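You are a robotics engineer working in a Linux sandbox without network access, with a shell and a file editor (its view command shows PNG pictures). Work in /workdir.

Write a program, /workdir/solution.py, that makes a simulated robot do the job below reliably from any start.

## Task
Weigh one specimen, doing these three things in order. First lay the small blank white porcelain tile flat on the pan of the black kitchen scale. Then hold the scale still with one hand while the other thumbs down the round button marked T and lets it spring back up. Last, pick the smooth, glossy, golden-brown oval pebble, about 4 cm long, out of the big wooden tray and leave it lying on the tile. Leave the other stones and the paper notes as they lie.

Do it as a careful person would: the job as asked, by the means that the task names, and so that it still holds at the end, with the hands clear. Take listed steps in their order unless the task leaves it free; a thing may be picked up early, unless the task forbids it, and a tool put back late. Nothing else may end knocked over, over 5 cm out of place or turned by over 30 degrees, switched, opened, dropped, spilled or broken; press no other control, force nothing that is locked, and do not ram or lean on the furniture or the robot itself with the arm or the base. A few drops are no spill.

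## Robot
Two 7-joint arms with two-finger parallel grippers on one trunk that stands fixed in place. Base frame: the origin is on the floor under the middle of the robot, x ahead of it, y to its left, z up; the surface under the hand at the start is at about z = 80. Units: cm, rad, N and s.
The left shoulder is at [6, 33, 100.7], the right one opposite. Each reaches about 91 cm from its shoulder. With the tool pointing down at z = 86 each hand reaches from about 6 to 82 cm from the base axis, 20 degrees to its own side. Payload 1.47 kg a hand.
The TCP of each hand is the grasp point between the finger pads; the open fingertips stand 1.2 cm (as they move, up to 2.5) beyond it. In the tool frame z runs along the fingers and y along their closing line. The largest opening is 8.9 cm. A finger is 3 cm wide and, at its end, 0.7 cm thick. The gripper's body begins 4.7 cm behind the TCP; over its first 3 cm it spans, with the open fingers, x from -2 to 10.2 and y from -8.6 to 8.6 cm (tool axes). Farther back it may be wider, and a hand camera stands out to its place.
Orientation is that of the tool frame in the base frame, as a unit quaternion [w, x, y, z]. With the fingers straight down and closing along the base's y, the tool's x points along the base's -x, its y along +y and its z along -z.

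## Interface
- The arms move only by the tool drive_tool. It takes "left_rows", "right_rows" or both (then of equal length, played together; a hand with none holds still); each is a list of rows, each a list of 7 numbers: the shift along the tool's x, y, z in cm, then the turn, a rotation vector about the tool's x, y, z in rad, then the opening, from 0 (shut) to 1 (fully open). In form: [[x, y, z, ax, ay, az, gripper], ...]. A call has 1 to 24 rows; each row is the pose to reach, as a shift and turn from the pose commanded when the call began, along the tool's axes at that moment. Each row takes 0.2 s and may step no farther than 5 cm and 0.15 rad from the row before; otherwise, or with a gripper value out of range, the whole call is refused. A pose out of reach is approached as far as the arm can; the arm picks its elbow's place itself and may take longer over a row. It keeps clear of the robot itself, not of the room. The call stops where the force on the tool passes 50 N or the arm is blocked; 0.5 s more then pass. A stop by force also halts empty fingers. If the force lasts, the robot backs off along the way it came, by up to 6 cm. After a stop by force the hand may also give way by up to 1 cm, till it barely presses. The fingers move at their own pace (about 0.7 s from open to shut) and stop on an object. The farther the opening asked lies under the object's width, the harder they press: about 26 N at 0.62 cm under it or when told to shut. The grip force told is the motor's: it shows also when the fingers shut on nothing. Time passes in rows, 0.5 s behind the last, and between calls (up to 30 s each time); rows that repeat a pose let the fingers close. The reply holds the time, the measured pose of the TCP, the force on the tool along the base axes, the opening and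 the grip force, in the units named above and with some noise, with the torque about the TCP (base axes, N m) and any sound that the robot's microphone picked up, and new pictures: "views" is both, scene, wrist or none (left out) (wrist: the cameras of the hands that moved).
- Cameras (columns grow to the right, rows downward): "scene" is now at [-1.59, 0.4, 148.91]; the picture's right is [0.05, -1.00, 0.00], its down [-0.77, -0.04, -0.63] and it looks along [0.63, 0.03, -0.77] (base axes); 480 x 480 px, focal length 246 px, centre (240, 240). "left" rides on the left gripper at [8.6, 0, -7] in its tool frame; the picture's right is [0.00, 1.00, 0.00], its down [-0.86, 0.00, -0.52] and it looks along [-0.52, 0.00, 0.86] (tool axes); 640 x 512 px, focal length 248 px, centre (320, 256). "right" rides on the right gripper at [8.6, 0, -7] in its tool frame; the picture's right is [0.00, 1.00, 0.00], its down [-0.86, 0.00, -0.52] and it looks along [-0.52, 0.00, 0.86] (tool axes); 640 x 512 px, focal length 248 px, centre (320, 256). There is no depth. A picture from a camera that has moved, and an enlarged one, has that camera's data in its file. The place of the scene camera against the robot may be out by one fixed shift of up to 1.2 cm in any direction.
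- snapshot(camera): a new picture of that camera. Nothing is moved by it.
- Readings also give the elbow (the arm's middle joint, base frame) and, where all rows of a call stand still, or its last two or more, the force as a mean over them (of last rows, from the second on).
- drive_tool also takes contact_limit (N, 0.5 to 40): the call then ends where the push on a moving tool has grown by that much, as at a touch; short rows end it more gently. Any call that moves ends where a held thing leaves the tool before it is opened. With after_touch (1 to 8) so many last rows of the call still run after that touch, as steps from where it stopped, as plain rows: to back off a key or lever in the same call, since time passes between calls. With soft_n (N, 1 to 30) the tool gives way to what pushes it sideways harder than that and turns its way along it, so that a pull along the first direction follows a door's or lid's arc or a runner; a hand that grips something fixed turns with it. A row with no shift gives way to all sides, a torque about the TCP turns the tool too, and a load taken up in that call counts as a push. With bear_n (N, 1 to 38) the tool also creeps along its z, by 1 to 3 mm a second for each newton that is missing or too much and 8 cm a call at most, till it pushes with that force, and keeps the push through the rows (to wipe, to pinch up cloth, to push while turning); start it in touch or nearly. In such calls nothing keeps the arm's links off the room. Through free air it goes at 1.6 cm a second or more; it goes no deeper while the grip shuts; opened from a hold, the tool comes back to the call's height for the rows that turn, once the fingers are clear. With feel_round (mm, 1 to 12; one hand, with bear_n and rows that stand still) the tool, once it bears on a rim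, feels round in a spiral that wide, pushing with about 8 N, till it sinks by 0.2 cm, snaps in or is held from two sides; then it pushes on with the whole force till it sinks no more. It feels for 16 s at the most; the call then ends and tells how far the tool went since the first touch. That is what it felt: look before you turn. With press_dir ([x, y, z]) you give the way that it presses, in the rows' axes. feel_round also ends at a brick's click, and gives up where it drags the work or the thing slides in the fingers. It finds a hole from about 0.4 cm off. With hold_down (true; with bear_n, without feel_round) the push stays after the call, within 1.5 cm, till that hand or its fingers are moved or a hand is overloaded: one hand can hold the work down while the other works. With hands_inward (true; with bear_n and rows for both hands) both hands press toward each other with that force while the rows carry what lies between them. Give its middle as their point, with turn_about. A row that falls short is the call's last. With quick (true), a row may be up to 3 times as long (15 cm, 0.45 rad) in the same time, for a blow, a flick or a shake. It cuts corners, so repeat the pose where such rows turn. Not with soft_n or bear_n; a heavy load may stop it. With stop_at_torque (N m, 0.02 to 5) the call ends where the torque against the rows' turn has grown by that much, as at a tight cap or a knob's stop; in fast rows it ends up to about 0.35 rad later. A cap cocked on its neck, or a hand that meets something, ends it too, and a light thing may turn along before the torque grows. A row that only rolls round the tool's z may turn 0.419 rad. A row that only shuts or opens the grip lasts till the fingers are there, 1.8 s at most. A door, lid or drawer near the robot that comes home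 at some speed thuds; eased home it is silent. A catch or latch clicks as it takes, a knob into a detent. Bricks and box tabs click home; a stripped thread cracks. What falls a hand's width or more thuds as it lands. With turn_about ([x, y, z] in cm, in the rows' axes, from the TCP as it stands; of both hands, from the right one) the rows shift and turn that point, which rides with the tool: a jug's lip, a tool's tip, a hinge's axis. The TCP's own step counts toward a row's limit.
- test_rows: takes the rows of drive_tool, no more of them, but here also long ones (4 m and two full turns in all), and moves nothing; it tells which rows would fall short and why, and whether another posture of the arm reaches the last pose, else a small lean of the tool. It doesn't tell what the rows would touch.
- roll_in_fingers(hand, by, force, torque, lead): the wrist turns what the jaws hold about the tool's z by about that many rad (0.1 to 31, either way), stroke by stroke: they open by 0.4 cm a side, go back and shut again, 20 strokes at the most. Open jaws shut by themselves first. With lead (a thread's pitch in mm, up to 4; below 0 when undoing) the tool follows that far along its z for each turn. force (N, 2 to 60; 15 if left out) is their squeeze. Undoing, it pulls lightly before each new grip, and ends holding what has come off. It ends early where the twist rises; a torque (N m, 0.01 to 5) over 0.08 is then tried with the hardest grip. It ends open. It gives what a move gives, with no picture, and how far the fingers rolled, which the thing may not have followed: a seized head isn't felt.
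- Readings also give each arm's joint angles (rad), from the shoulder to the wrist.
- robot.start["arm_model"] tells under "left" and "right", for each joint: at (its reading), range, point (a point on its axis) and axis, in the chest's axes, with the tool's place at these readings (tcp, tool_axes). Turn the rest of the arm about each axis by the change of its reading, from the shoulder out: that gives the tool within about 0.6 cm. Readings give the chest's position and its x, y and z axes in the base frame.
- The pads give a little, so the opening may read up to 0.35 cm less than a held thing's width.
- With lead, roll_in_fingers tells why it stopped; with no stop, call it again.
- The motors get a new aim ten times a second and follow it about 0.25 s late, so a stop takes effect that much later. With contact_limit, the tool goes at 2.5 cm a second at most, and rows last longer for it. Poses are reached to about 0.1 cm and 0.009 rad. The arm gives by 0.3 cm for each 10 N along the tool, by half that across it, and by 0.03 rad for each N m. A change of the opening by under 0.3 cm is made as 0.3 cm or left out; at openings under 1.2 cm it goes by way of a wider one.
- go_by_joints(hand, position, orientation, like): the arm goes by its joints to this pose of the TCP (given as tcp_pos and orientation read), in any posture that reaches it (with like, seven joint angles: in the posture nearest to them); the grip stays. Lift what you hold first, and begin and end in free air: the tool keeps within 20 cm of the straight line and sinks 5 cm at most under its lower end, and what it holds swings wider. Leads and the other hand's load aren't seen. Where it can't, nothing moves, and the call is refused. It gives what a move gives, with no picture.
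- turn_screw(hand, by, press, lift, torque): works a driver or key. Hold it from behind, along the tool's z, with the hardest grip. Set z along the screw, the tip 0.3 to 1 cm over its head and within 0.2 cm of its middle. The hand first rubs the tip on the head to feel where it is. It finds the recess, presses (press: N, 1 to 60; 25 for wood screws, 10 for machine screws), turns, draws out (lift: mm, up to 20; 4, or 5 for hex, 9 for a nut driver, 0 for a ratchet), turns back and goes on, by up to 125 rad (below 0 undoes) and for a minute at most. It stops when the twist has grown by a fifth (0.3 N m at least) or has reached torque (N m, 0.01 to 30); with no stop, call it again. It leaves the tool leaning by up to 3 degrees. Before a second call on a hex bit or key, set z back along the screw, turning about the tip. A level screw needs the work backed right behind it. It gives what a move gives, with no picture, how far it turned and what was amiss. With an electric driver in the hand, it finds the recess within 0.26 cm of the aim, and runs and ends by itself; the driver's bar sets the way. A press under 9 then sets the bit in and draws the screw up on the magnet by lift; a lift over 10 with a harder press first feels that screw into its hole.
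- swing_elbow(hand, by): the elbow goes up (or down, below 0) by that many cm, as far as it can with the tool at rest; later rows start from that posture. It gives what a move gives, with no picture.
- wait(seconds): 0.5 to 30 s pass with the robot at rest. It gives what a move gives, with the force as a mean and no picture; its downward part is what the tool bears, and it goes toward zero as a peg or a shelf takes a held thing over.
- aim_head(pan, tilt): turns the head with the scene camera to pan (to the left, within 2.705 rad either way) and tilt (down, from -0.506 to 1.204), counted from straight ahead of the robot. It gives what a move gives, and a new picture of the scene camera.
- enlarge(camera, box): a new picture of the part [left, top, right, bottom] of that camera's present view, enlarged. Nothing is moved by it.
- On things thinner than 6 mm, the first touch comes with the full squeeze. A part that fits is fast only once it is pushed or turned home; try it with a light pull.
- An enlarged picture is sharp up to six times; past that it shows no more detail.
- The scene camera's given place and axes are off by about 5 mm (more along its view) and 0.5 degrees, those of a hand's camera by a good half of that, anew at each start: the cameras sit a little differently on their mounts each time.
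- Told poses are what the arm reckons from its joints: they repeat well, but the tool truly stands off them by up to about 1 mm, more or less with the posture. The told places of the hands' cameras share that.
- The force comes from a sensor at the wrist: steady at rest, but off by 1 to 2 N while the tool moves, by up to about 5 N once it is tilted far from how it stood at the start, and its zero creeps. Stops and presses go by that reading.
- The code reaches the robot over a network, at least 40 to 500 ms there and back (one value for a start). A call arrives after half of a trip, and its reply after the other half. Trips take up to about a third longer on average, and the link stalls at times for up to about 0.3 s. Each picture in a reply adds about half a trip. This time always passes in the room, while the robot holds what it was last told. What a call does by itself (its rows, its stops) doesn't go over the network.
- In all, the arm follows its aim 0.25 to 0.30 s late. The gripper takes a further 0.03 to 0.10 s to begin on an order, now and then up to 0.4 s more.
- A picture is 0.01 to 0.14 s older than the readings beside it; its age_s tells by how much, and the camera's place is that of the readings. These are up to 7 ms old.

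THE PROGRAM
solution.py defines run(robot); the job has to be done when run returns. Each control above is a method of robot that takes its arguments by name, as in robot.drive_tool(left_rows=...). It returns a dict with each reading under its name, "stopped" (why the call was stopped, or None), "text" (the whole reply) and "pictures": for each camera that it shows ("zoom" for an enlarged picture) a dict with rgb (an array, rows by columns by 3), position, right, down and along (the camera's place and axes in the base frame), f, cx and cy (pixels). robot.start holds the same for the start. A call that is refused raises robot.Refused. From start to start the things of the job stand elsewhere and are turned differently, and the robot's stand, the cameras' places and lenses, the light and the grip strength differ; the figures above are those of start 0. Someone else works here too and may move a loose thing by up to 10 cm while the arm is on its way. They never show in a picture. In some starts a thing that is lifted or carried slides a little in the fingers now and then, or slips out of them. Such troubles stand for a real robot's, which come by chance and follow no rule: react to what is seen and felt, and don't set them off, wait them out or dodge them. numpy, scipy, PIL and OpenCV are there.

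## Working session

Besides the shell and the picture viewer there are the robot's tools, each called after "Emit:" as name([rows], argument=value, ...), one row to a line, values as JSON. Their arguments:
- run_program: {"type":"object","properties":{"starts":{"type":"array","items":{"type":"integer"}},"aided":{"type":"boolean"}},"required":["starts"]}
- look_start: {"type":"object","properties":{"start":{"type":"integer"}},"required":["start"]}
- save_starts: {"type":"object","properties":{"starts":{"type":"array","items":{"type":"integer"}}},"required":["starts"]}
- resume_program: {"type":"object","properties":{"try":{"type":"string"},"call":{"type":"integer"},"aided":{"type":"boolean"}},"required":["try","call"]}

Start 0 reads:
time: 0.0
left_tcp_pos: [40.65, 22.16, 108.23]
left_orientation: [0.0, 0.0, 1.0, 0.0]
left_force: [0.0, 0.0, 0.0]
left_wrist_torque: [0.0, 0.0, 0.0]
left_gripper_width: 8.88
left_gripper_force: 0.0
left_joint angles: [0.639, -0.408, -0.267, 2.093, -0.105, 1.443, -2.735]
left_elbow: [1.2, 38.31, 129.59]
right_tcp_pos: [35.96, -15.54, 114.15]
right_orientation: [0.0, 0.0, 1.0, 0.0]
right_force: [0.0, 0.0, 0.0]
right_wrist_torque: [0.0, 0.0, 0.0]
right_gripper_width: 8.88
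right_gripper_force: 0.0
right_joint angles: [1.121, -0.464, -0.424, 1.934, -0.185, 1.634, -2.416]
right_elbow: [4.12, -41.89, 128.99]
chest position: [0.0, 0.01, 100.69]
chest axes: [[1.0, 0.0, 0.0], [0.0, 1.0, 0.0], [0.0, 0.0, 1.0]]
head pan, tilt: [0.047, 0.885]
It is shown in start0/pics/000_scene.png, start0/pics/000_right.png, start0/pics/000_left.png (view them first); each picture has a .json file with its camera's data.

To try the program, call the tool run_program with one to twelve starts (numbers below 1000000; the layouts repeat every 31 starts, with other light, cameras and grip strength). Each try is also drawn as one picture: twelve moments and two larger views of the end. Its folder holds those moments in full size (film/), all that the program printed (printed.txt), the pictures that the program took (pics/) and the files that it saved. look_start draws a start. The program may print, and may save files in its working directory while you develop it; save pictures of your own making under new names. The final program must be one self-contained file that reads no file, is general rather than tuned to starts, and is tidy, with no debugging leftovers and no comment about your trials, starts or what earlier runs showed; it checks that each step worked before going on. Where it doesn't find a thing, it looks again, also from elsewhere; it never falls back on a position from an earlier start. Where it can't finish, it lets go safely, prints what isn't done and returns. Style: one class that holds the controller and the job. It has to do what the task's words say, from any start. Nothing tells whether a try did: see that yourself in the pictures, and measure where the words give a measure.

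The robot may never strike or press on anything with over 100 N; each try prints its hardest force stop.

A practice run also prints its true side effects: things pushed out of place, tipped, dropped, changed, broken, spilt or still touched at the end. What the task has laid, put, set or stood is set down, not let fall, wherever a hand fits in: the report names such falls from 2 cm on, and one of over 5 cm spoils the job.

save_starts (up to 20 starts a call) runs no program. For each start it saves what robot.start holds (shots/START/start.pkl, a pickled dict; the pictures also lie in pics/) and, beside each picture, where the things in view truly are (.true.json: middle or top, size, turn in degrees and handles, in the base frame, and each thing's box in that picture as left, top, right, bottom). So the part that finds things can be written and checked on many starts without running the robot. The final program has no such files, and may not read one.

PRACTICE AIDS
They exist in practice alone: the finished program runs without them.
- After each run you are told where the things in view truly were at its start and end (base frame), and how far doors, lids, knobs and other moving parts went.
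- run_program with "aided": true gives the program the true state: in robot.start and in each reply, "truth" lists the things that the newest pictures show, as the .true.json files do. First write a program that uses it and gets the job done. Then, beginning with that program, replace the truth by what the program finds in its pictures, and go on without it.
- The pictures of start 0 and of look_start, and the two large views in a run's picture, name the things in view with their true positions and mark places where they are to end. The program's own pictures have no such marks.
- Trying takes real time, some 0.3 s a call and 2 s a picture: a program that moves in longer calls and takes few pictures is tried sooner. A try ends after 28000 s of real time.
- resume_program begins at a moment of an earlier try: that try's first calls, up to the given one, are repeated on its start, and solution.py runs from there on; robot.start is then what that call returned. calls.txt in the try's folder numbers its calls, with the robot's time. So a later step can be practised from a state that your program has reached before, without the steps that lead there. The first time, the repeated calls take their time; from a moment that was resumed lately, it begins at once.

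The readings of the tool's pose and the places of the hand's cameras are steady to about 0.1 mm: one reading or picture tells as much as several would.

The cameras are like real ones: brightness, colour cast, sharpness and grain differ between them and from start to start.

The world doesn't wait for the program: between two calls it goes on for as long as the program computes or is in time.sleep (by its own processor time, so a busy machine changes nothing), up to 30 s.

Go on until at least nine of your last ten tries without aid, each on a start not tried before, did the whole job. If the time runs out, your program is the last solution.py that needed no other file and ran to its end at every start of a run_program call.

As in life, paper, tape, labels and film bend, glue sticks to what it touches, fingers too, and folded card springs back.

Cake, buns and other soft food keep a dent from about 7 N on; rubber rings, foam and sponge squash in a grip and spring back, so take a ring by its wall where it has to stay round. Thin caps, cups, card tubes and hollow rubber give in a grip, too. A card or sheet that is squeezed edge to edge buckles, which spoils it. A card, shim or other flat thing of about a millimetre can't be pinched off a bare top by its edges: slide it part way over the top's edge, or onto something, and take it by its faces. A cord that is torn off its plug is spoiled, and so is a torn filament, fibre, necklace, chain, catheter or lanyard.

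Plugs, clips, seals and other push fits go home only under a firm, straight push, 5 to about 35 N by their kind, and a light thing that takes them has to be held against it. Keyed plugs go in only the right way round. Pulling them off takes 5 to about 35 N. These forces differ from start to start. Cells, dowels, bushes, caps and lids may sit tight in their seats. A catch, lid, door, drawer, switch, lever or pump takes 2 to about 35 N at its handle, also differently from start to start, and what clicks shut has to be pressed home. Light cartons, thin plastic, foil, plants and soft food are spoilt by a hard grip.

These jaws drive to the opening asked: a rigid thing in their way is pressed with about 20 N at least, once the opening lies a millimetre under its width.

```bash
cd /workdir; ls -laR . | head -50; for f in start0/pics/*.json; do echo $f; cat $f; echo; done; nproc; free -g; python3 -c "import sys, numpy, scipy, cv2, PIL; print(sys.version, numpy.__version__, scipy.__version__, cv2.__version__, PIL.__version__)"; pip list 2>/dev/null
```

```text
.:
total 16
drwxr-xr-x  4 agent agent 4096 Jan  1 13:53 .
drwxr-xr-x 22 root  root  4096 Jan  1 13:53 ..
drwxr-xr-x  2 agent agent 4096 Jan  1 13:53 pics
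drwxr-xr-x  3 agent agent 4096 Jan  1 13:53 start0

./pics:
total 8
drwxr-xr-x 2 agent agent 4096 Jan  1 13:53 .
drwxr-xr-x 4 agent agent 4096 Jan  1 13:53 ..

./start0:
total 12
drwxr-xr-x 3 agent agent 4096 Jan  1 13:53 .
drwxr-xr-x 4 agent agent 4096 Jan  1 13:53 ..
drwxr-xr-x 2 agent agent 4096 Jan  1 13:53 pics

./start0/pics:
total 1216
drwxr-xr-x 2 agent agent   4096 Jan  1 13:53 .
drwxr-xr-x 3 agent agent   4096 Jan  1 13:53 ..
-rw-r--r-- 1 agent agent    194 Jan  1  1970 000_left.json
-rw-r--r-- 1 agent agent 498111 Jan  1  1970 000_left.png
-rw-r--r-- 1 agent agent    193 Jan  1  1970 000_right.json
-rw-r--r-- 1 agent agent 401408 Jan  1  1970 000_right.png
-rw-r--r-- 1 agent agent    193 Jan  1  1970 000_scene.json
-rw-r--r-- 1 agent agent 320225 Jan  1  1970 000_scene.png
start0/pics/000_left.json
{"position": [32.09, 22.22, 115.22], "right": [0.0017, 1.0, 0.0003], "down": [0.8556, -0.0016, 0.5177], "along": [0.5177, -0.0006, -0.8556], "f": 247.6, "cx": 320.0, "cy": 256.0, "age_s": 0.049}
start0/pics/000_right.json
{"position": [27.37, -15.57, 121.19], "right": [0.0018, 1.0, 0.001], "down": [0.8556, -0.002, 0.5176], "along": [0.5176, -0.0002, -0.8556], "f": 247.6, "cx": 320.0, "cy": 256.0, "age_s": 0.037}
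start0/pics/000_scene.json
{"position": [-1.59, 0.4, 148.91], "right": [0.0468, -0.9989, 0.0], "down": [-0.7734, -0.0363, -0.6329], "along": [0.6322, 0.0296, -0.7743], "f": 246.0, "cx": 240.0, "cy": 240.0, "age_s": 0.04}
2
               total        used        free      shared  buff/cache   available
Mem:               3           0           3           0           0           3
Swap:              0           0           0
3.13.15 (main, Aug  5 2026, 12:25:43) [GCC 15.3.0] 2.3.5 1.16.1 4.12.0 12.3.0
```

View /workdir/start0/pics/000_scene.png

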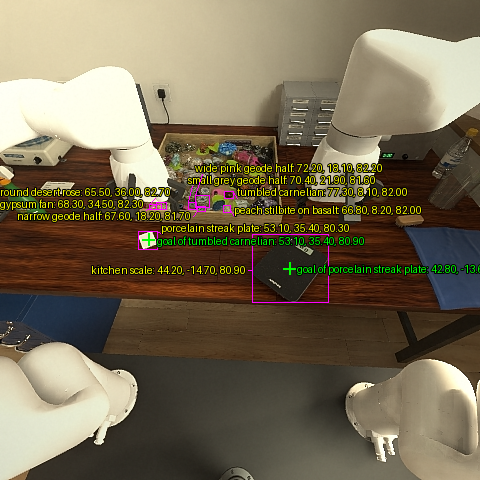

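View /workdir/start0/pics/000_right.png

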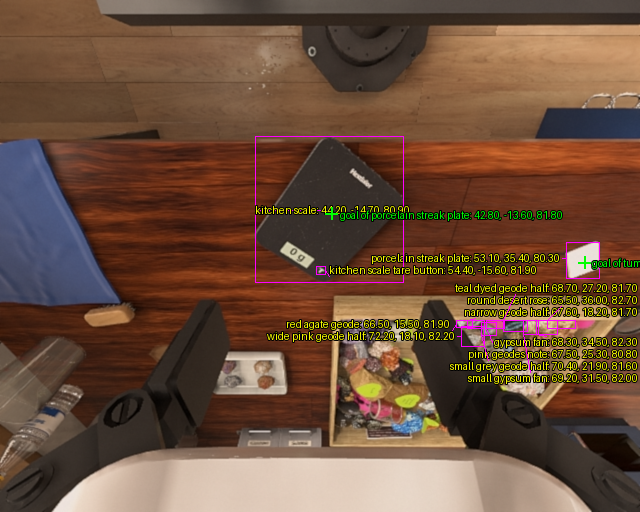

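View /workdir/start0/pics/000_left.png

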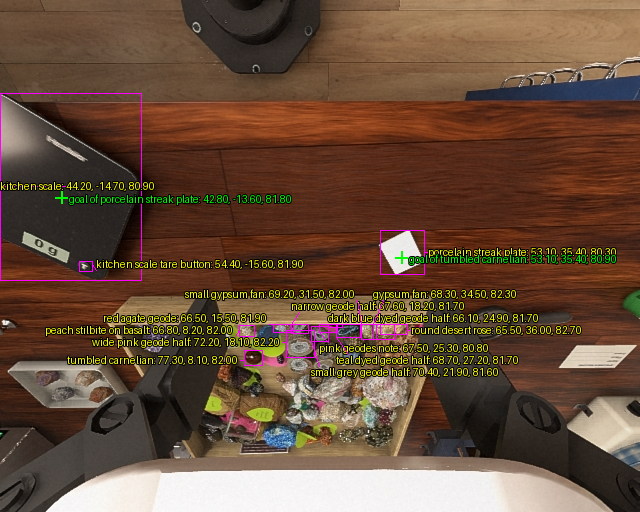

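Emit:
save_starts(starts=[0,1,2,3,4,5,6,7,8,9,10,11,12,13,14,15])

```text
shots/0: start.pkl, pics/000_scene.true.json, pics/000_right.true.json, pics/000_left.true.json
shots/1: start.pkl, pics/000_scene.true.json, pics/000_right.true.json, pics/000_left.true.json
shots/2: start.pkl, pics/000_scene.true.json, pics/000_right.true.json, pics/000_left.true.json
shots/3: start.pkl, pics/000_scene.true.json, pics/000_right.true.json, pics/000_left.true.json
shots/4: start.pkl, pics/000_scene.true.json, pics/000_right.true.json, pics/000_left.true.json
shots/5: start.pkl, pics/000_scene.true.json, pics/000_right.true.json, pics/000_left.true.json
shots/6: start.pkl, pics/000_scene.true.json, pics/000_right.true.json, pics/000_left.true.json
shots/7: start.pkl, pics/000_scene.true.json, pics/000_right.true.json, pics/000_left.true.json
shots/8: start.pkl, pics/000_scene.true.json, pics/000_right.true.json, pics/000_left.true.json
shots/9: start.pkl, pics/000_scene.true.json, pics/000_right.true.json, pics/000_left.true.json
shots/10: start.pkl, pics/000_scene.true.json, pics/000_right.true.json, pics/000_left.true.json
shots/11: start.pkl, pics/000_scene.true.json, pics/000_right.true.json, pics/000_left.true.json
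shots/12: start.pkl, pics/000_scene.true.json, pics/000_right.true.json, pics/000_left.true.json
shots/13: start.pkl, pics/000_scene.true.json, pics/000_right.true.json, pics/000_left.true.json
shots/14: start.pkl, pics/000_scene.true.json, pics/000_right.true.json, pics/000_left.true.json
shots/15: start.pkl, pics/000_scene.true.json, pics/000_right.true.json, pics/000_left.true.json
```

```bash
cd /workdir; ls -la shots/0 shots/0/pics; cat shots/0/pics/000_left.true.json; echo; python3 -c "
import pickle
d=pickle.load(open('shots/0/start.pkl','rb'))
for k,v in d.items():
    if k=='pictures':
        for c,p in v.items(): print(c,{a:(b.shape if a=='rgb' else b) for a,b in p.items()})
    else: print(k,':',v)
"
```

```text
shots/0:
total 2612
drwxr-xr-x  3 agent agent    4096 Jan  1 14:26 .
drwxr-xr-x 18 agent agent    4096 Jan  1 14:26 ..
drwxr-xr-x  2 agent agent    4096 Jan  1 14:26 pics
-rw-r--r--  1 agent agent 2662037 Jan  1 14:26 start.pkl

shots/0/pics:
total 1228
drwxr-xr-x 2 agent agent   4096 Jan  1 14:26 .
drwxr-xr-x 3 agent agent   4096 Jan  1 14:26 ..
-rw-r--r-- 1 agent agent    194 Jan  1  1970 000_left.json
-rw-r--r-- 1 agent agent 496400 Jan  1  1970 000_left.png
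-rw-r--r-- 1 agent agent   2845 Jan  1  1970 000_left.true.json
-rw-r--r-- 1 agent agent    193 Jan  1  1970 000_right.json
-rw-r--r-- 1 agent agent 400341 Jan  1  1970 000_right.png
-rw-r--r-- 1 agent agent   2763 Jan  1  1970 000_right.true.json
-rw-r--r-- 1 agent agent    193 Jan  1  1970 000_scene.json
-rw-r--r-- 1 agent agent 319549 Jan  1  1970 000_scene.png
-rw-r--r-- 1 agent agent   2676 Jan  1  1970 000_scene.true.json
{"time_s": 0.0, "things": [{"name": "porcelain streak plate", "centre": [53.1, 35.4, 80.3], "size": [6.5, 5.0, 0.6], "yaw": -149.0, "tilt": 0, "foot_top_z": [80.0, 80.6], "box": [380, 230, 424, 274]}, {"name": "kitchen scale pan", "top": [42.8, -13.6, 81.8], "size": [14.6, 14.0], "yaw": 52.0}, {"name": "kitchen scale", "centre": [44.2, -14.7, 80.9], "size": [17.0, 22.0, 1.8], "yaw": 52.0, "tilt": 0, "foot_top_z": [80.0, 81.8], "box": [0, 93, 141, 280]}, {"name": "kitchen scale tare button", "centre": [54.4, -15.6, 81.9], "handles": [[54.4, -15.6, 82.1]], "moves": "slides", "axis": [0.0, 0.0, -1.0], "now": -0.0, "shut_open": [0.0, 0.2], "box": [79, 261, 92, 271]}, {"name": "tumbled carnelian", "centre": [77.3, 8.1, 82.0], "size": [3.8, 3.0, 2.3], "yaw": -90.0, "tilt": 0, "foot_top_z": [80.8, 83.1], "box": [244, 350, 262, 365]}, {"name": "dark blue dyed geode half", "centre": [66.1, 24.9, 81.7], "size": [3.8, 3.3, 1.7], "yaw": -90.0, "tilt": 0, "foot_top_z": [80.8, 82.6], "box": [328, 324, 342, 327]}, {"name": "red agate geode", "centre": [66.5, 15.5, 81.9], "size": [5.1, 5.3, 2.1], "yaw": -90.0, "tilt": 0, "foot_top_z": [80.8, 82.9], "box": [273, 324, 293, 332]}, {"name": "narrow geode half", "centre": [67.6, 18.2, 81.7], "size": [3.1, 3.5, 1.8], "yaw": -90.0, "tilt": 0, "foot_top_z": [80.8, 82.6], "box": [291, 324, 308, 333]}, {"name": "round desert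 rose", "centre": [65.5, 36.0, 82.7], "size": [6.7, 4.4, 3.9], "yaw": -90.0, "tilt": 0, "foot_top_z": [80.8, 84.7], "box": [380, 324, 407, 334]}, {"name": "pink geodes note", "centre": [67.5, 25.3, 80.8], "corners": [[71.1, 26.0, 80.8], [66.3, 28.2, 80.8], [64.0, 25.5, 80.8], [67.5, 21.0, 80.8]], "top_z": 80.8, "own_corners": [[64.6, 27.6, 80.8], [65.4, 22.7, 80.8], [69.7, 22.7, 80.8], [70.5, 27.6, 80.8]], "lies_open": 1.0, "box": [319, 324, 337, 332]}, {"name": "teal dyed geode half", "centre": [68.7, 27.2, 81.7], "size": [4.5, 3.3, 1.8], "yaw": -90.0, "tilt": 0, "foot_top_z": [80.8, 82.6], "box": [336, 324, 360, 337]}, {"name": "peach stilbite on basalt", "centre": [66.8, 8.2, 82.0], "size": [3.4, 6.7, 2.4], "yaw": -90.0, "tilt": 0, "foot_top_z": [80.8, 83.2], "box": [239, 325, 254, 336]}, {"name": "small grey geode half", "centre": [70.4, 21.9, 81.6], "size": [3.4, 3.0, 1.5], "yaw": -90.0, "tilt": 1, "foot_top_z": [80.8, 82.3], "box": [311, 326, 328, 341]}, {"name": "gypsum fan", "centre": [68.3, 34.5, 82.3], "size": [4.8, 4.0, 3.0], "yaw": -90.0, "tilt": 0, "foot_top_z": [80.8, 83.8], "box": [373, 324, 394, 339]}, {"name": "small gypsum fan", "centre": [69.2, 31.5, 82.0], "size": [3.2, 3.6, 2.3], "yaw": -90.0, "tilt": 0, "foot_top_z": [80.8, 83.1], "box": [361, 324, 376, 339]}, {"name": "wide pink geode half", "centre": [72.2, 18.1, 82.2], "size": [5.4, 5.4, 2.7], "yaw": -90.0, "tilt": 0, "foot_top_z": [80.8, 83.5], "box": [286, 330, 314, 357]}]}
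stopped : None
text : time: 0.0
left_tcp_pos: [40.65, 22.16, 108.23]
left_orientation: [0.0, 0.0, 1.0, 0.0]
left_force: [0.0, 0.0, 0.0]
left_wrist_torque: [0.0, 0.0, 0.0]
left_gripper_width: 8.88
left_gripper_force: 0.0
left_joint angles: [0.639, -0.408, -0.267, 2.093, -0.105, 1.443, -2.735]
left_elbow: [1.2, 38.31, 129.59]
right_tcp_pos: [35.96, -15.54, 114.15]
right_orientation: [0.0, 0.0, 1.0, 0.0]
right_force: [0.0, 0.0, 0.0]
right_wrist_torque: [0.0, 0.0, 0.0]
right_gripper_width: 8.88
right_gripper_force: 0.0
right_joint angles: [1.121, -0.464, -0.424, 1.934, -0.185, 1.634, -2.416]
right_elbow: [4.12, -41.89, 128.99]
chest position: [0.0, 0.01, 100.69]
chest axes: [[1.0, 0.0, 0.0], [0.0, 1.0, 0.0], [0.0, 0.0, 1.0]]
head pan, tilt: [0.047, 0.885]
time : 0.0
left_tcp_pos : [40.65, 22.16, 108.23]
left_orientation : [0.0, 0.0, 1.0, 0.0]
left_force : [0.0, 0.0, 0.0]
left_wrist_torque : [0.0, 0.0, 0.0]
left_gripper_width : 8.88
left_gripper_force : 0.0
left_joint angles : [0.639, -0.408, -0.267, 2.093, -0.105, 1.443, -2.735]
left_elbow : [1.2, 38.31, 129.59]
right_tcp_pos : [35.96, -15.54, 114.15]
right_orientation : [0.0, 0.0, 1.0, 0.0]
right_force : [0.0, 0.0, 0.0]
right_wrist_torque : [0.0, 0.0, 0.0]
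right_gripper_width : 8.88
right_gripper_force : 0.0
right_joint angles : [1.121, -0.464, -0.424, 1.934, -0.185, 1.634, -2.416]
right_elbow : [4.12, -41.89, 128.99]
chest position : [0.0, 0.01, 100.69]
chest axes : [[1.0, 0.0, 0.0], [0.0, 1.0, 0.0], [0.0, 0.0, 1.0]]
head pan, tilt : [0.047, 0.885]
scene {'position': array([ -1.59,   0.4 , 148.91]), 'right': array([ 0.0468, -0.9989,  0.    ]), 'down': array([-0.7734, -0.0363, -0.6329]), 'along': array([ 0.6322,  0.0296, -0.7743]), 'f': 246.0, 'cx': 240.0, 'cy': 240.0, 'age_s': 0.04, 'rgb': (480, 480, 3)}
right {'position': array([ 27.37, -15.57, 121.19]), 'right': array([0.0018, 1.    , 0.001 ]), 'down': array([ 0.8556, -0.002 ,  0.5176]), 'along': array([ 5.176e-01, -2.000e-04, -8.556e-01]), 'f': 247.6, 'cx': 320.0, 'cy': 256.0, 'age_s': 0.037, 'rgb': (512, 640, 3)}
left {'position': array([ 32.09,  22.22, 115.22]), 'right': array([1.7e-03, 1.0e+00, 3.0e-04]), 'down': array([ 0.8556, -0.0016,  0.5177]), 'along': array([ 5.177e-01, -6.000e-04, -8.556e-01]), 'f': 247.6, 'cx': 320.0, 'cy': 256.0, 'age_s': 0.049, 'rgb': (512, 640, 3)}
arm_model : {'left': {'at': [0.63931, -0.40753, -0.26634, 2.09317, -0.10524, 1.44339, -2.73458], 'range': [[-3.05433, 3.05433], [-2.02458, 2.05949], [-3.05433, 3.05433], [-0.05236, 3.15905], [-3.05433, 3.05433], [-1.65806, 3.10669], [-3.05433, 3.05433]], 'point': [[6.0, 33.0, 0.0], [6.0, 33.0, 0.0], [-3.32, 39.93, 26.9], [1.24, 38.26, 28.91], [33.65, 25.17, 32.21], [33.65, 25.17, 32.21], [40.63, 22.16, 22.52]], 'axis': [[0.0, 0.0, -1.0], [0.5967, 0.8025, 0.0], [0.3181, -0.2365, -0.9181], [0.3817, 0.9184, -0.1043], [-0.9108, 0.3929, 0.1267], [0.3961, 0.9182, -0.0001], [-0.0003, 0.0003, 1.0]], 'slides': [False, False, False, False, False, False, False], 'tcp': [40.64, 22.15, 7.54], 'tool_axes': [[-1.0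, 0.0002, -0.0003], [0.0002, 1.0, -0.0003], [0.0003, -0.0003, -1.0]]}, 'right': {'at': [1.1212, -0.46356, -0.42394, 1.93348, -0.18535, 1.63433, -2.41571], 'range': [[-3.05433, 3.05433], [-2.02458, 2.05949], [-3.05433, 3.05433], [-0.05236, 3.15905], [-3.05433, 3.05433], [-1.65806, 3.10669], [-3.05433, 3.05433]], 'point': [[6.0, -33.0, 0.0], [6.0, -33.0, 0.0], [0.3, -44.8, 26.21], [4.11, -41.88, 28.35], [30.27, -20.6, 38.13], [30.27, -20.6, 38.13], [35.95, -15.55, 28.44]], 'axis': [[0.0, 0.0, 1.0], [-0.9006, 0.4347, 0.0], [-0.1944, -0.4027, 0.8944], [-0.661, 0.7275, 0.1839], [0.7466, 0.6622, 0.0638], [-0.6635, 0.7481, 0.0], [0.0002, 0.0002, -1.0]], 'slides': [False, False, False, False, False, False, False], 'tcp': [35.96, -15.55, 13.46], 'tool_axes': [[-1.0, 0.0004, -0.0002], [0.0004, 1.0, 0.0002], [0.0002, 0.0002, -1.0]]}}
```

```bash
cd /workdir; mkdir -p dev; cat > dev/summ.py <<'E'
import json,pickle,glob,sys,os
import numpy as np
for s in sorted(int(x) for x in os.listdir('shots')):
    d=pickle.load(open(f'shots/{s}/start.pkl','rb'))
    T={}
    for c in ('scene','left','right'):
        for t in json.load(open(f'shots/{s}/pics/000_{c}.true.json'))['things']: T[t['name']]=t
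    print(s,'L',d['left_tcp_pos'],'R',d['right_tcp_pos'],d['head pan, tilt'],d['chest position'], len(T))
    for n in ('porcelain streak plate','kitchen scale','kitchen scale pan','kitchen scale tare button','tumbled carnelian'):
        t=T.get(n)
        print('    ',n,None if t is None else (t.get('centre',t.get('top')),t.get('size'),t.get('yaw')))
E
python3 dev/summ.py
python3 -c "
from PIL import Image
for k,c in enumerate(['scene']):
    im=Image.new('RGB',(480*4,480*4))
    for s in range(16):
        im.paste(Image.open(f'shots/{s}/pics/000_{c}.png'),((s%4)*480,(s//4)*480))
    im.save('dev/m_scene.png')
"
```

```text
0 L [40.65, 22.16, 108.23] R [35.96, -15.54, 114.15] [0.047, 0.885] [0.0, 0.01, 100.69] 16
     porcelain streak plate ([53.1, 35.4, 80.3], [6.5, 5.0, 0.6], -149.0)
     kitchen scale ([44.2, -14.7, 80.9], [17.0, 22.0, 1.8], 52.0)
     kitchen scale pan ([42.8, -13.6, 81.8], [14.6, 14.0], 52.0)
     kitchen scale tare button ([54.4, -15.6, 81.9], None, None)
     tumbled carnelian ([77.3, 8.1, 82.0], [3.8, 3.0, 2.3], -90.0)
1 L [35.8, 15.87, 110.18] R [43.33, -24.33, 104.83] [0.026, 0.894] [0.01, -0.0, 100.69] 16
     porcelain streak plate ([48.4, 33.3, 80.3], [6.5, 5.0, 0.6], 173.0)
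     kitchen scale ([41.7, -21.2, 80.9], [17.0, 22.0, 1.8], 96.0)
     kitchen scale pan ([39.9, -21.4, 81.8], [14.6, 14.0], 96.0)
     kitchen scale tare button ([49.7, -14.8, 81.9], None, None)
     tumbled carnelian ([72.3, 3.1, 82.0], [3.8, 3.0, 2.3], -90.0)
2 L [38.37, 7.83, 109.78] R [33.57, -20.09, 114.37] [-0.11, 1.035] [-0.0, -0.0, 100.7] 16
     porcelain streak plate ([37.4, 27.1, 80.3], [6.5, 5.0, 0.6], 29.0)
     kitchen scale ([35.7, -30.4, 80.9], [17.0, 22.0, 1.8], 158.0)
     kitchen scale pan ([35.0, -32.1, 81.8], [14.6, 14.0], 158.0)
     kitchen scale tare button ([33.9, -20.4, 81.9], None, None)
     tumbled carnelian ([72.3, 3.1, 82.0], [3.8, 3.0, 2.3], -90.0)
3 L [38.22, 8.53, 107.88] R [35.68, -29.45, 111.78] [-0.337, 1.044] [-0.01, -0.01, 100.71] 16
     porcelain streak plate ([34.2, 3.6, 80.3], [6.5, 5.0, 0.6], 160.0)
     kitchen scale ([36.8, -19.0, 80.9], [17.0, 22.0, 1.8], -113.0)
     kitchen scale pan ([38.5, -19.7, 81.8], [14.6, 14.0], -113.0)
     kitchen scale tare button ([26.7, -20.7, 81.9], None, None)
     tumbled carnelian ([72.3, 8.1, 82.0], [3.8, 3.0, 2.3], -90.0)
4 L [31.93, 2.79, 114.62] R [32.69, -21.6, 112.92] [-0.218, 0.967] [-0.01, -0.01, 100.69] 7
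     porcelain streak plate ([31.2, 14.7, 80.3], [6.5, 5.0, 0.6], 81.0)
     kitchen scale ([44.1, -29.8, 80.9], [17.0, 22.0, 1.8], 143.0)
     kitchen scale pan ([43.0, -31.2, 81.8], [14.6, 14.0], 143.0)
     kitchen scale tare button ([44.9, -19.6, 81.9], None, None)
     tumbled carnelian ([72.3, 8.1, 82.0], [3.8, 3.0, 2.3], -90.0)
5 L [49.22, 9.42, 105.26] R [42.22, -32.74, 105.19] [-0.234, 0.705] [0.01, 0.0, 100.7] 16
     porcelain streak plate ([46.5, 25.7, 80.3], [6.5, 5.0, 0.6], -169.0)
     kitchen scale ([45.3, -31.5, 80.9], [17.0, 22.0, 1.8], -89.0)
     kitchen scale pan ([47.1, -31.5, 81.8], [14.6, 14.0], -89.0)
     kitchen scale tare button ([36.8, -37.1, 81.9], None, None)
     tumbled carnelian ([77.3, 3.1, 82.0], [3.8, 3.0, 2.3], -90.0)
6 L [40.0, 54.14, 105.99] R [38.11, -26.23, 106.23] [-0.159, 0.962] [-0.01, 0.0, 100.69] 16
     porcelain streak plate ([53.1, 14.5, 80.3], [6.5, 5.0, 0.6], 165.0)
     kitchen scale ([42.2, -27.4, 80.9], [17.0, 22.0, 1.8], -166.0)
     kitchen scale pan ([42.6, -29.2, 81.8], [14.6, 14.0], -166.0)
     kitchen scale tare button ([34.8, -20.4, 81.9], None, None)
     tumbled carnelian ([77.3, 13.1, 82.0], [3.8, 3.0, 2.3], -90.0)
7 L [42.14, 32.81, 107.41] R [38.8, -5.43, 111.96] [0.251, 0.962] [-0.0, 0.01, 100.71] 16
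     porcelain streak plate ([30.1, 27.1, 80.3], [6.5, 5.0, 0.6], 9.0)
     kitchen scale ([34.5, -5.1, 80.9], [17.0, 22.0, 1.8], 165.0)
     kitchen scale pan ([34.0, -6.8, 81.8], [14.6, 14.0], 165.0)
     kitchen scale tare button ([31.3, 4.6, 81.9], None, None)
     tumbled carnelian ([67.3, 13.1, 82.0], [3.8, 3.0, 2.3], -90.0)
8 L [36.93, 13.01, 113.81] R [41.59, -20.28, 104.62] [-0.037, 0.983] [0.0, 0.0, 100.7] 12
     porcelain streak plate ([47.7, 31.7, 80.3], [6.5, 5.0, 0.6], -17.0)
     kitchen scale ([46.6, -18.4, 80.9], [17.0, 22.0, 1.8], 74.0)
     kitchen scale pan ([44.9, -17.9, 81.8], [14.6, 14.0], 74.0)
     kitchen scale tare button ([56.4, -15.5, 81.9], None, None)
     tumbled carnelian ([77.3, 13.1, 82.0], [3.8, 3.0, 2.3], -90.0)
9 L [36.11, 15.17, 111.65] R [40.35, -22.62, 109.36] [0.204, 1.045] [0.0, 0.01, 100.69] 16
     porcelain streak plate ([35.5, 17.7, 80.3], [6.5, 5.0, 0.6], -41.0)
     kitchen scale ([33.1, -11.1, 80.9], [17.0, 22.0, 1.8], 168.0)
     kitchen scale pan ([32.7, -12.9, 81.8], [14.6, 14.0], 168.0)
     kitchen scale tare button ([29.5, -1.6, 81.9], None, None)
     tumbled carnelian ([67.3, 3.1, 82.0], [3.8, 3.0, 2.3], -90.0)
10 L [37.1, 12.59, 108.99] R [37.27, -27.43, 106.83] [-0.077, 0.836] [-0.01, 0.0, 100.71] 16
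     porcelain streak plate ([33.1, 31.7, 80.3], [6.5, 5.0, 0.6], 152.0)
     kitchen scale ([42.5, -28.2, 80.9], [17.0, 22.0, 1.8], 145.0)
     kitchen scale pan ([41.5, -29.7, 81.8], [14.6, 14.0], 145.0)
     kitchen scale tare button ([43.0, -18.0, 81.9], None, None)
     tumbled carnelian ([72.3, 8.1, 82.0], [3.8, 3.0, 2.3], -90.0)
11 L [35.71, 15.97, 113.17] R [43.2, -16.53, 105.11] [-0.019, 0.951] [0.0, 0.0, 100.7] 16
     porcelain streak plate ([30.5, 10.4, 80.3], [6.5, 5.0, 0.6], -146.0)
     kitchen scale ([32.9, -9.2, 80.9], [17.0, 22.0, 1.8], -108.0)
     kitchen scale pan ([34.6, -9.8, 81.8], [14.6, 14.0], -108.0)
     kitchen scale tare button ([23.0, -11.8, 81.9], None, None)
     tumbled carnelian ([67.3, 8.1, 82.0], [3.8, 3.0, 2.3], -90.0)
12 L [35.57, 29.63, 110.9] R [38.05, -9.37, 107.19] [0.101, 0.855] [-0.0, 0.02, 100.71] 16
     porcelain streak plate ([32.8, 31.7, 80.3], [6.5, 5.0, 0.6], -104.0)
     kitchen scale ([45.4, 9.5, 80.9], [17.0, 22.0, 1.8], 4.0)
     kitchen scale pan ([45.3, 11.3, 81.8], [14.6, 14.0], 4.0)
     kitchen scale tare button ([51.5, 1.3, 81.9], None, None)
     tumbled carnelian ([72.3, 8.1, 82.0], [3.8, 3.0, 2.3], -90.0)
13 L [44.43, 13.06, 105.62] R [36.42, -14.31, 112.83] [-0.063, 0.833] [0.0, 0.01, 100.71] 16
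     porcelain streak plate ([31.1, 18.3, 80.3], [6.5, 5.0, 0.6], -118.0)
     kitchen scale ([38.5, -11.0, 80.9], [17.0, 22.0, 1.8], 108.0)
     kitchen scale pan ([36.8, -11.5, 81.8], [14.6, 14.0], 108.0)
     kitchen scale tare button ([45.0, -3.2, 81.9], None, None)
     tumbled carnelian ([72.3, 3.1, 82.0], [3.8, 3.0, 2.3], -90.0)
14 L [38.17, 8.8, 109.13] R [40.08, -23.03, 103.85] [-0.026, 0.756] [-0.01, -0.0, 100.68] 16
     porcelain streak plate ([33.6, 25.2, 80.3], [6.5, 5.0, 0.6], 14.0)
     kitchen scale ([42.4, -19.3, 80.9], [17.0, 22.0, 1.8], -103.0)
     kitchen scale pan ([44.2, -19.7, 81.8], [14.6, 14.0], -103.0)
     kitchen scale tare button ([32.8, -22.8, 81.9], None, None)
     tumbled carnelian ([72.3, 8.1, 82.0], [3.8, 3.0, 2.3], -90.0)
15 L [49.52, 7.81, 110.6] R [37.46, -27.19, 110.6] [-0.326, 0.916] [-0.01, 0.02, 100.7] 16
     porcelain streak plate ([47.7, 17.4, 80.3], [6.5, 5.0, 0.6], 85.0)
     kitchen scale ([38.5, -27.9, 80.9], [17.0, 22.0, 1.8], -78.0)
     kitchen scale pan ([40.3, -27.5, 81.8], [14.6, 14.0], -78.0)
     kitchen scale tare button ([31.3, -35.1, 81.9], None, None)
     tumbled carnelian ([72.3, 8.1, 82.0], [3.8, 3.0, 2.3], -90.0)
```

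View /workdir/dev/m_scene.png

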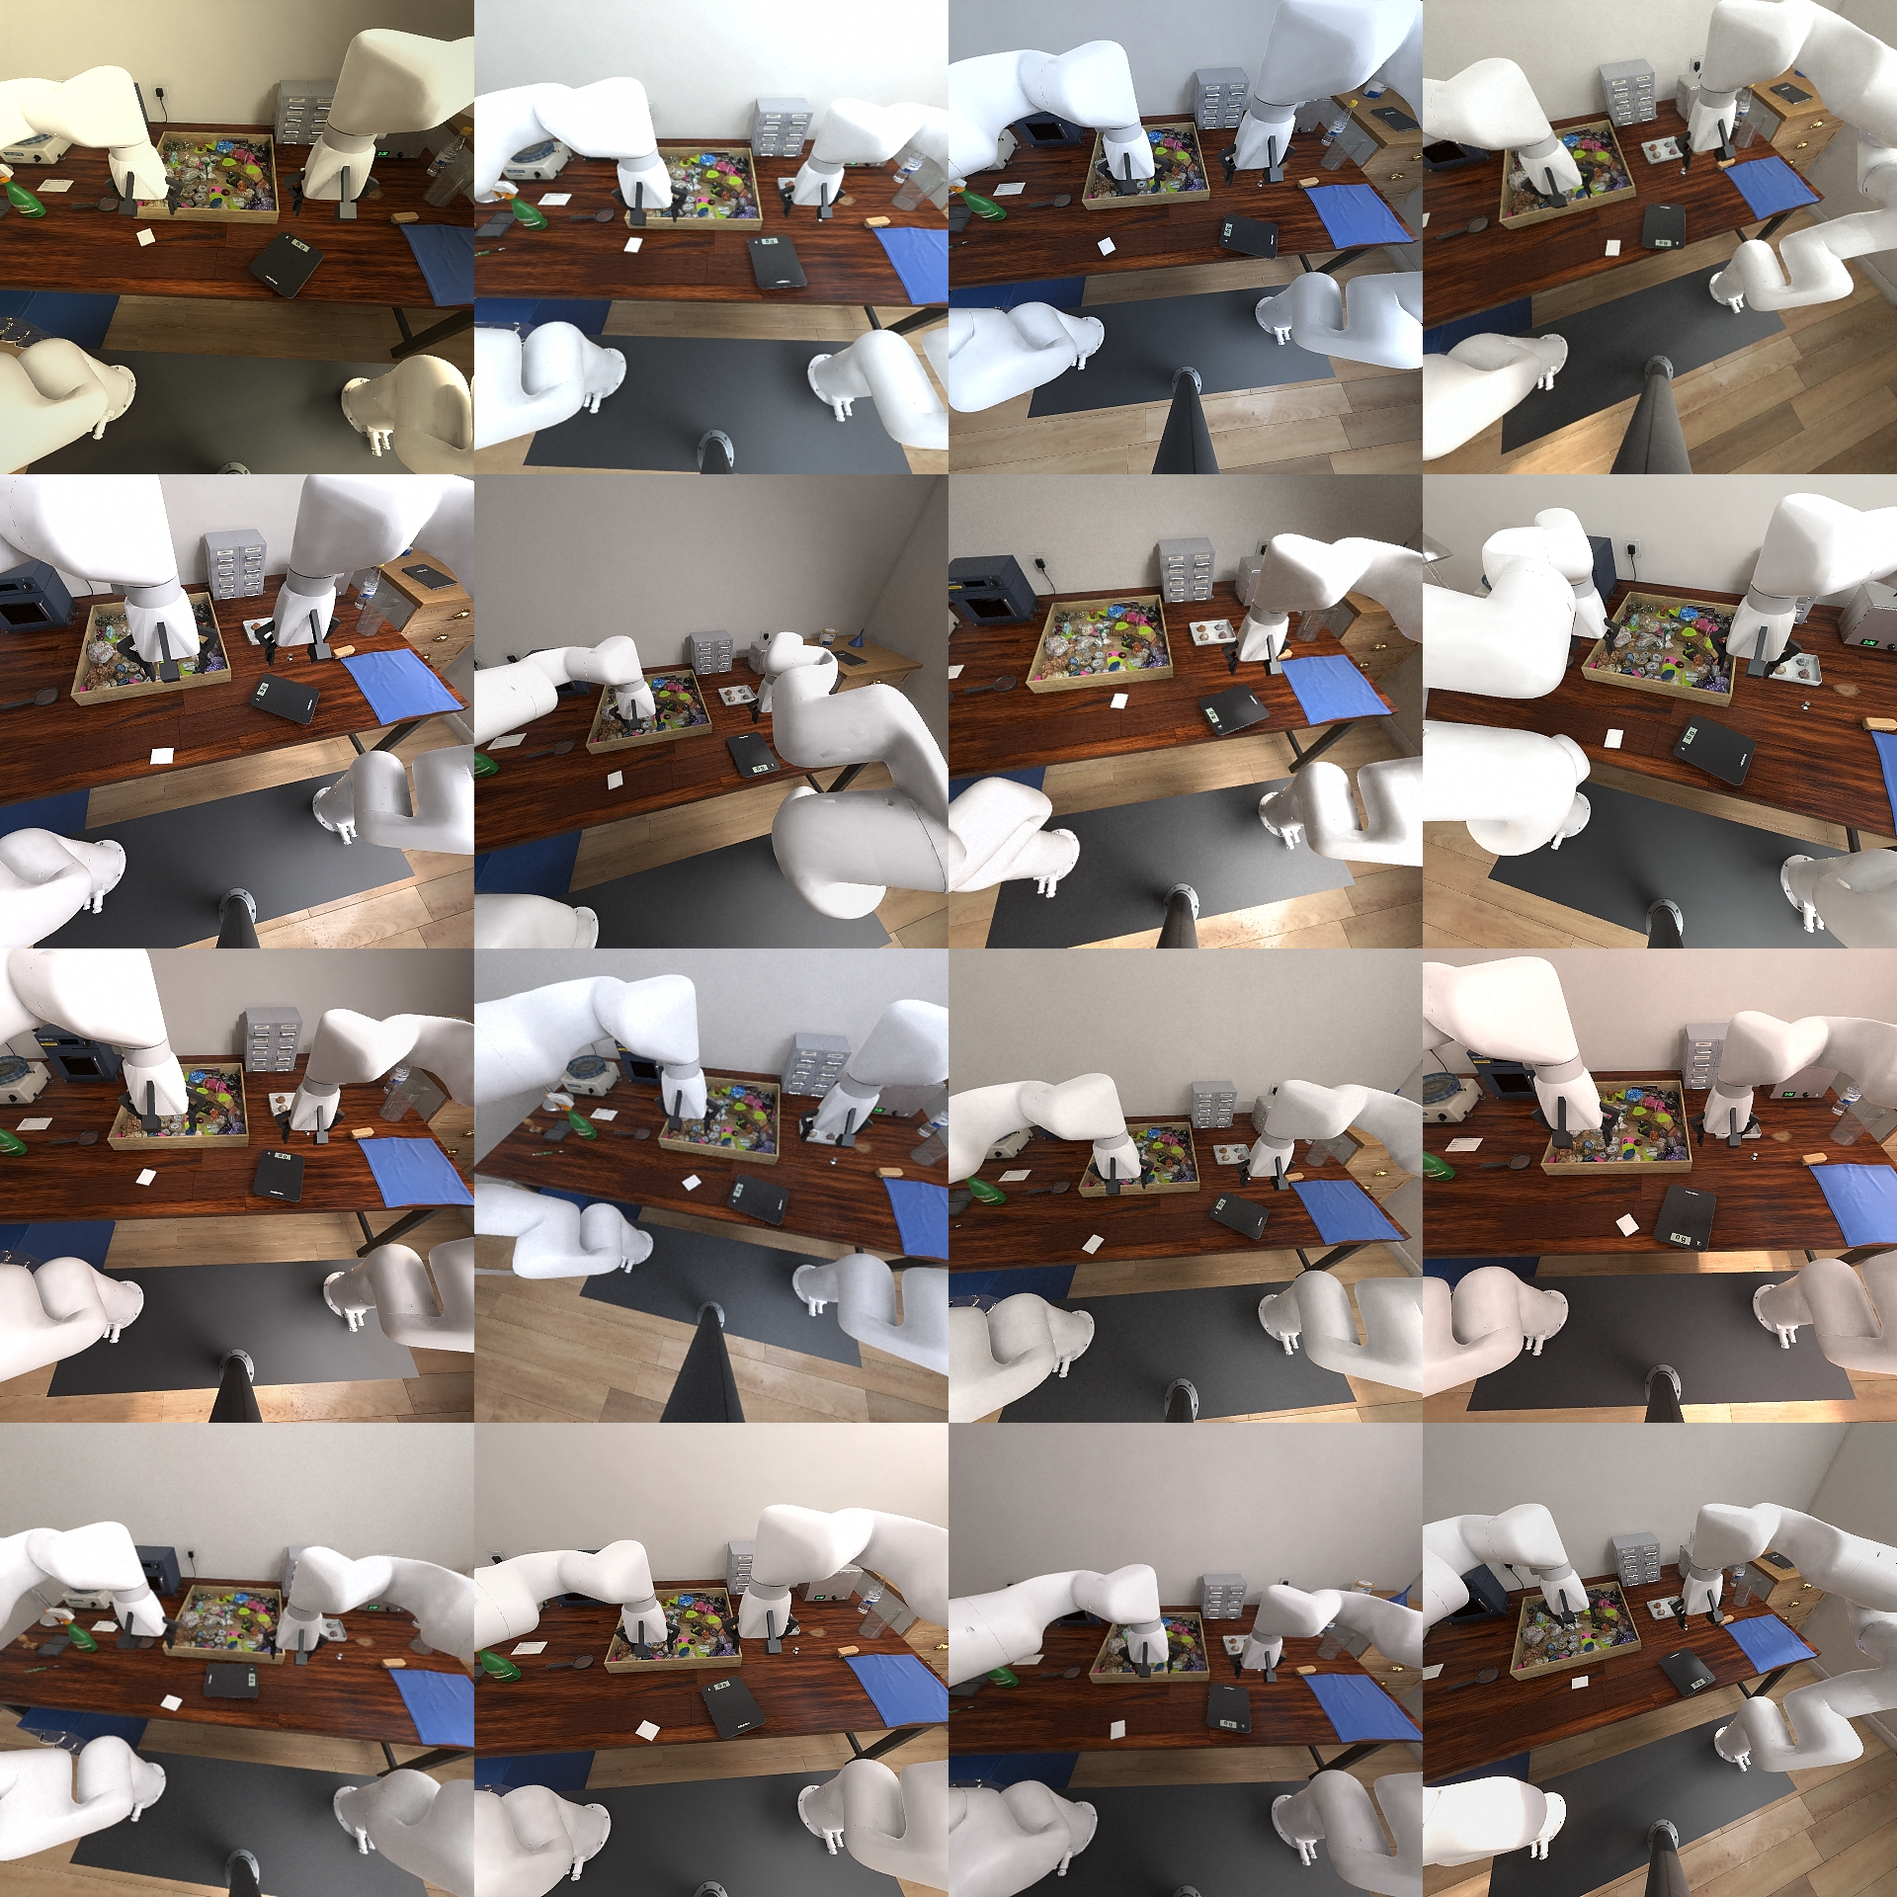

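```bash
cd /workdir; cat > solution.py <<'E'
import numpy as np, pickle
from scipy.spatial.transform import Rotation as Rot

def Rq(q): return Rot.from_quat([q[1],q[2],q[3],q[0]]).as_matrix()
def down(yaw, lean=0.0):
    return (Rot.from_euler('z',yaw)*Rot.from_euler('y',np.pi-lean)).as_matrix()
class C:
    def __init__(s,robot):
        s.r=robot; s.last=robot.start
        s.cmd={h:(np.array(robot.start[h+'_tcp_pos']),Rq(robot.start[h+'_orientation'])) for h in ('left','right')}
    def go(s,h,p,R,g=1.0,views=None,**kw):
        p0,R0=s.cmd[h]; p=np.array(p,float)
        d=R0.T@(p-p0); rv=Rot.from_matrix(R0.T@R).as_rotvec()
        n=int(max(1,np.ceil(np.linalg.norm(d)/3),np.ceil(np.linalg.norm(rv)/0.13)))
        rows=[list(d*(i+1)/n)+list(rv*(i+1)/n)+[g] for i in range(n)]
        a={h+'_rows':rows}
        if views: a['views']=views
        o=s.r.drive_tool(**a,**kw); s.last=o; s.cmd[h]=(p,R)
        print(o['text']); print('--')
        return o
def run(robot):
    c=C(robot)
    T={t['name']:t for t in robot.start['truth']} if isinstance(robot.start['truth'],list) else robot.start['truth']
    print(robot.start['truth'])
    peb=np.array([77.3,8.1,82]); sc=np.array([44.2,-14.7,81.8]); bt=np.array([54.4,-15.6,82]); tile=np.array([53.1,35.4,80.6])
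    c.go('right',[sc[0]+3,sc[1],100],down(0,0.0),views='wrist')
    c.go('right',[sc[0]+3,sc[1],92],down(0,0.0),views='wrist')
    c.go('right',[bt[0],bt[1],87],down(0,0.0),g=0,views='wrist')
    robot.enlarge(camera='right',box=[240,200,400,328])
    c.go('right',[35,-30,105],down(0),views='both')
    c.go('left',[tile[0],tile[1],90],down(0),views='wrist')
    c.go('left',[62,20,105],down(0,0.0),views='wrist')
    c.go('left',[68,10,100],down(0,0.3),views='wrist')
    c.go('left',[76,8.1,92],down(0,0.0),views='both')
    robot.enlarge(camera='left',box=[220,160,420,320])
    c.go('left',[76,8.1,105],down(0,0.0),views='wrist')
E
```

```text
(no output)
```

Emit:
run_program(starts=[0], aided=true)

```text
start 0: the program ran to its end; ended at 18 s after 11 calls; force stops 0; side effects: none; picture: runs/002_start0/film.png
truly, at the start (base frame, cm): porcelain streak plate middle [53.1, 35.4, 80.3], turned -149.0 degrees; kitchen scale pan top [42.8, -13.6, 81.8], turned 52.0 degrees; kitchen scale middle [44.2, -14.7, 80.9], turned 52.0 degrees; kitchen scale tare button middle [54.4, -15.6, 81.9], slid to -0.0 (shut 0.0, open 0.2); tumbled carnelian middle [77.3, 8.1, 82.0], turned -90.0 degrees; dark blue dyed geode half middle [66.1, 24.9, 81.7], turned -90.0 degrees; red agate geode middle [66.5, 15.5, 81.9], turned -90.0 degrees; narrow geode half middle [67.6, 18.2, 81.7], turned -90.0 degrees; round desert rose middle [65.5, 36.0, 82.7], turned -90.0 degrees; pink geodes note middle [67.5, 25.3, 80.8], its own corners [[64.6, 27.6, 80.8], [65.4, 22.7, 80.8], [69.7, 22.7, 80.8], [70.5, 27.6, 80.8]], 100% lying open; teal dyed geode half middle [68.7, 27.2, 81.7], turned -90.0 degrees; peach stilbite on basalt middle [66.8, 8.2, 82.0],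 turned -90.0 degrees; small grey geode half middle [70.4, 21.9, 81.6], turned -90.0 degrees; gypsum fan middle [68.3, 34.5, 82.3], turned -90.0 degrees; small gypsum fan middle [69.2, 31.5, 82.0], turned -90.0 degrees; wide pink geode half middle [72.2, 18.1, 82.2], turned -90.0 degrees
truly, at the end (base frame, cm): porcelain streak plate middle [53.1, 35.4, 80.3], turned -149.0 degrees; kitchen scale pan top [42.8, -13.6, 81.8], turned 52.0 degrees; kitchen scale middle [44.2, -14.7, 80.9], turned 52.0 degrees; kitchen scale tare button middle [54.4, -15.6, 81.9], slid to -0.0 (shut 0.0, open 0.2); tumbled carnelian middle [77.3, 8.1, 82.0], turned -90.0 degrees; blue agate slice middle [71.4, 11.5, 81.1], turned -90.0 degrees; peach stilbite on basalt middle [66.8, 8.2, 82.0], turned -90.0 degrees; green agate note middle [73.9, 11.6, 81.0], its own corners [[70.8, 13.4, 80.8], [71.6, 9.2, 80.8], [75.3, 7.8, 80.8], [76.1, 14.1, 81.9]], 100% lying open; white magnesite slab middle [73.3, 2.5, 81.5], turned -90.0 degrees; green magnesite note middle [72.3, 3.1, 80.8], its own corners [[69.3, 5.3, 80.9], [70.0, 0.6, 80.8], [74.0, -0.2, 80.8], [74.9, 5.7, 80.8]], 100% lying open; alabaster slab middle [70.9, 2.0, 81.4], turned -90.0 degrees; green stilbite note middle [66.2, 8.4, 80.8], its own corners [[64.0, 11.4, 80.8], [63.9, 5.6, 80.8], [69.1, 6.7, 80.8], [68.8, 10.5, 80.8]], 100% lying open; wide pink geode half middle [72.2, 18.1, 82.2], turned -90.0 degrees; pink obsidian note middle [78.5, 12.4, 80.8], its own corners [[75.7, 14.7, 80.8], [76.6, 9.4, 80.8], [80.5, 9.7, 80.8], [81.4, 14.5, 80.8]], 100% lying open; snowflake obsidian middle [78.7, 13.6, 81.4], turned -90.0 degrees; red agate geode middle [66.5, 15.5, 81.9], turned -90.0 degrees
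truly, parts that move: kitchen scale tare button slides from 0 (shut) to 2 (open) mm: -0 at the start, -0 to -0 on the way, -0 at the end
t_elbow: [26.59, 35.11, 122.1]
right_tcp_pos: [34.99, -30.02, 104.98]
right_orientation: [0.002, -0.001, 1.0, 0.0]
right_force: [0.2, -0.3, 0.0]
right_wrist_torque: [0.05, 0.03, 0.0]
right_gripper_width: 8.88
right_gripper_force: 0.0
right_joint angles: [0.84, -0.778, -0.506, 2.358, -0.349, 1.496, -2.655]
right_elbow: [-3.69, -47.6, 124.8]
left joints allow a turn about the tool's z of: [0.698, -5.411]
chest position: [0.01, 0.01, 100.69]
chest axes: [[1.0, 0.0, -0.0001], [0.0, 1.0, 0.0], [0.0001, 0.0, 1.0]]
head pan, tilt: [0.047, 0.885]
--
time: 16.8
left_tcp_pos: [72.78, 8.9, 95.19]
left_orientation: [0.061, -0.001, 0.998, -0.002]
left_force: [-0.1, 0.0, 0.0]
left_wrist_torque: [0.0, -0.01, 0.0]
left_gripper_width: 8.88
left_gripper_force: 0.1
left_joint angles: [3.061, -1.246, -1.599, 0.775, -1.398, 1.688, -2.435]
left_elbow: [34.1, 29.98, 109.88]
left hand out of reach, approached as far as the arm can: row 3 (row 3: joint 1 at its end (1 is at the shoulder); short by 1.8 cm and 0.052 rad)
right_tcp_pos: [35.0, -30.01, 104.99]
right_orientation: [0.002, -0.002, 1.0, 0.0]
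right_force: [-0.1, 0.1, -0.1]
right_wrist_torque: [-0.01, -0.01, 0.0]
right_gripper_width: 8.88
right_gripper_force: 0.0
right_joint angles: [0.84, -0.778, -0.506, 2.358, -0.349, 1.496, -2.655]
right_elbow: [-3.69, -47.6, 124.8]
left joints allow a turn about the tool's z of: [0.524, -5.411]
chest position: [0.0, 0.01, 100.69]
chest axes: [[1.0, 0.0, 0.0], [0.0, 1.0, 0.0], [0.0, 0.0, 1.0]]
head pan, tilt: [0.047, 0.885]
--
time: 18.1
left_tcp_pos: [72.49, 8.96, 96.4]
left_orientation: [0.061, -0.001, 0.998, -0.002]
left_force: [0.1, 0.0, 0.3]
left_wrist_torque: [0.01, 0.03, 0.0]
left_gripper_width: 8.88
left_gripper_force: 0.1
left_joint angles: [3.068, -1.227, -1.595, 0.761, -1.391, 1.705, -2.44]
left_elbow: [33.9, 29.8, 110.39]
left hand out of reach, approached as far as the arm can: row 1 (row 1: joint 1 at its end (1 is at the shoulder); short by 1.4 cm and 0.0 rad)
right_tcp_pos: [34.98, -30.03, 104.99]
right_orientation: [0.002, -0.001, 1.0, 0.0]
right_force: [-0.2, -0.2, 0.1]
right_wrist_torque: [0.04, -0.01, -0.01]
right_gripper_width: 8.88
right_gripper_force: 0.2
right_joint angles: [0.84, -0.778, -0.506, 2.358, -0.349, 1.496, -2.655]
right_elbow: [-3.69, -47.6, 124.8]
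left joints allow a turn about the tool's z of: [0.524, -5.411]
chest position: [-0.01, 0.01, 100.69]
chest axes: [[1.0, 0.0, 0.0001], [0.0, 1.0, 0.0], [-0.0001, 0.0, 1.0]]
head pan, tilt: [0.047, 0.885]
--
```

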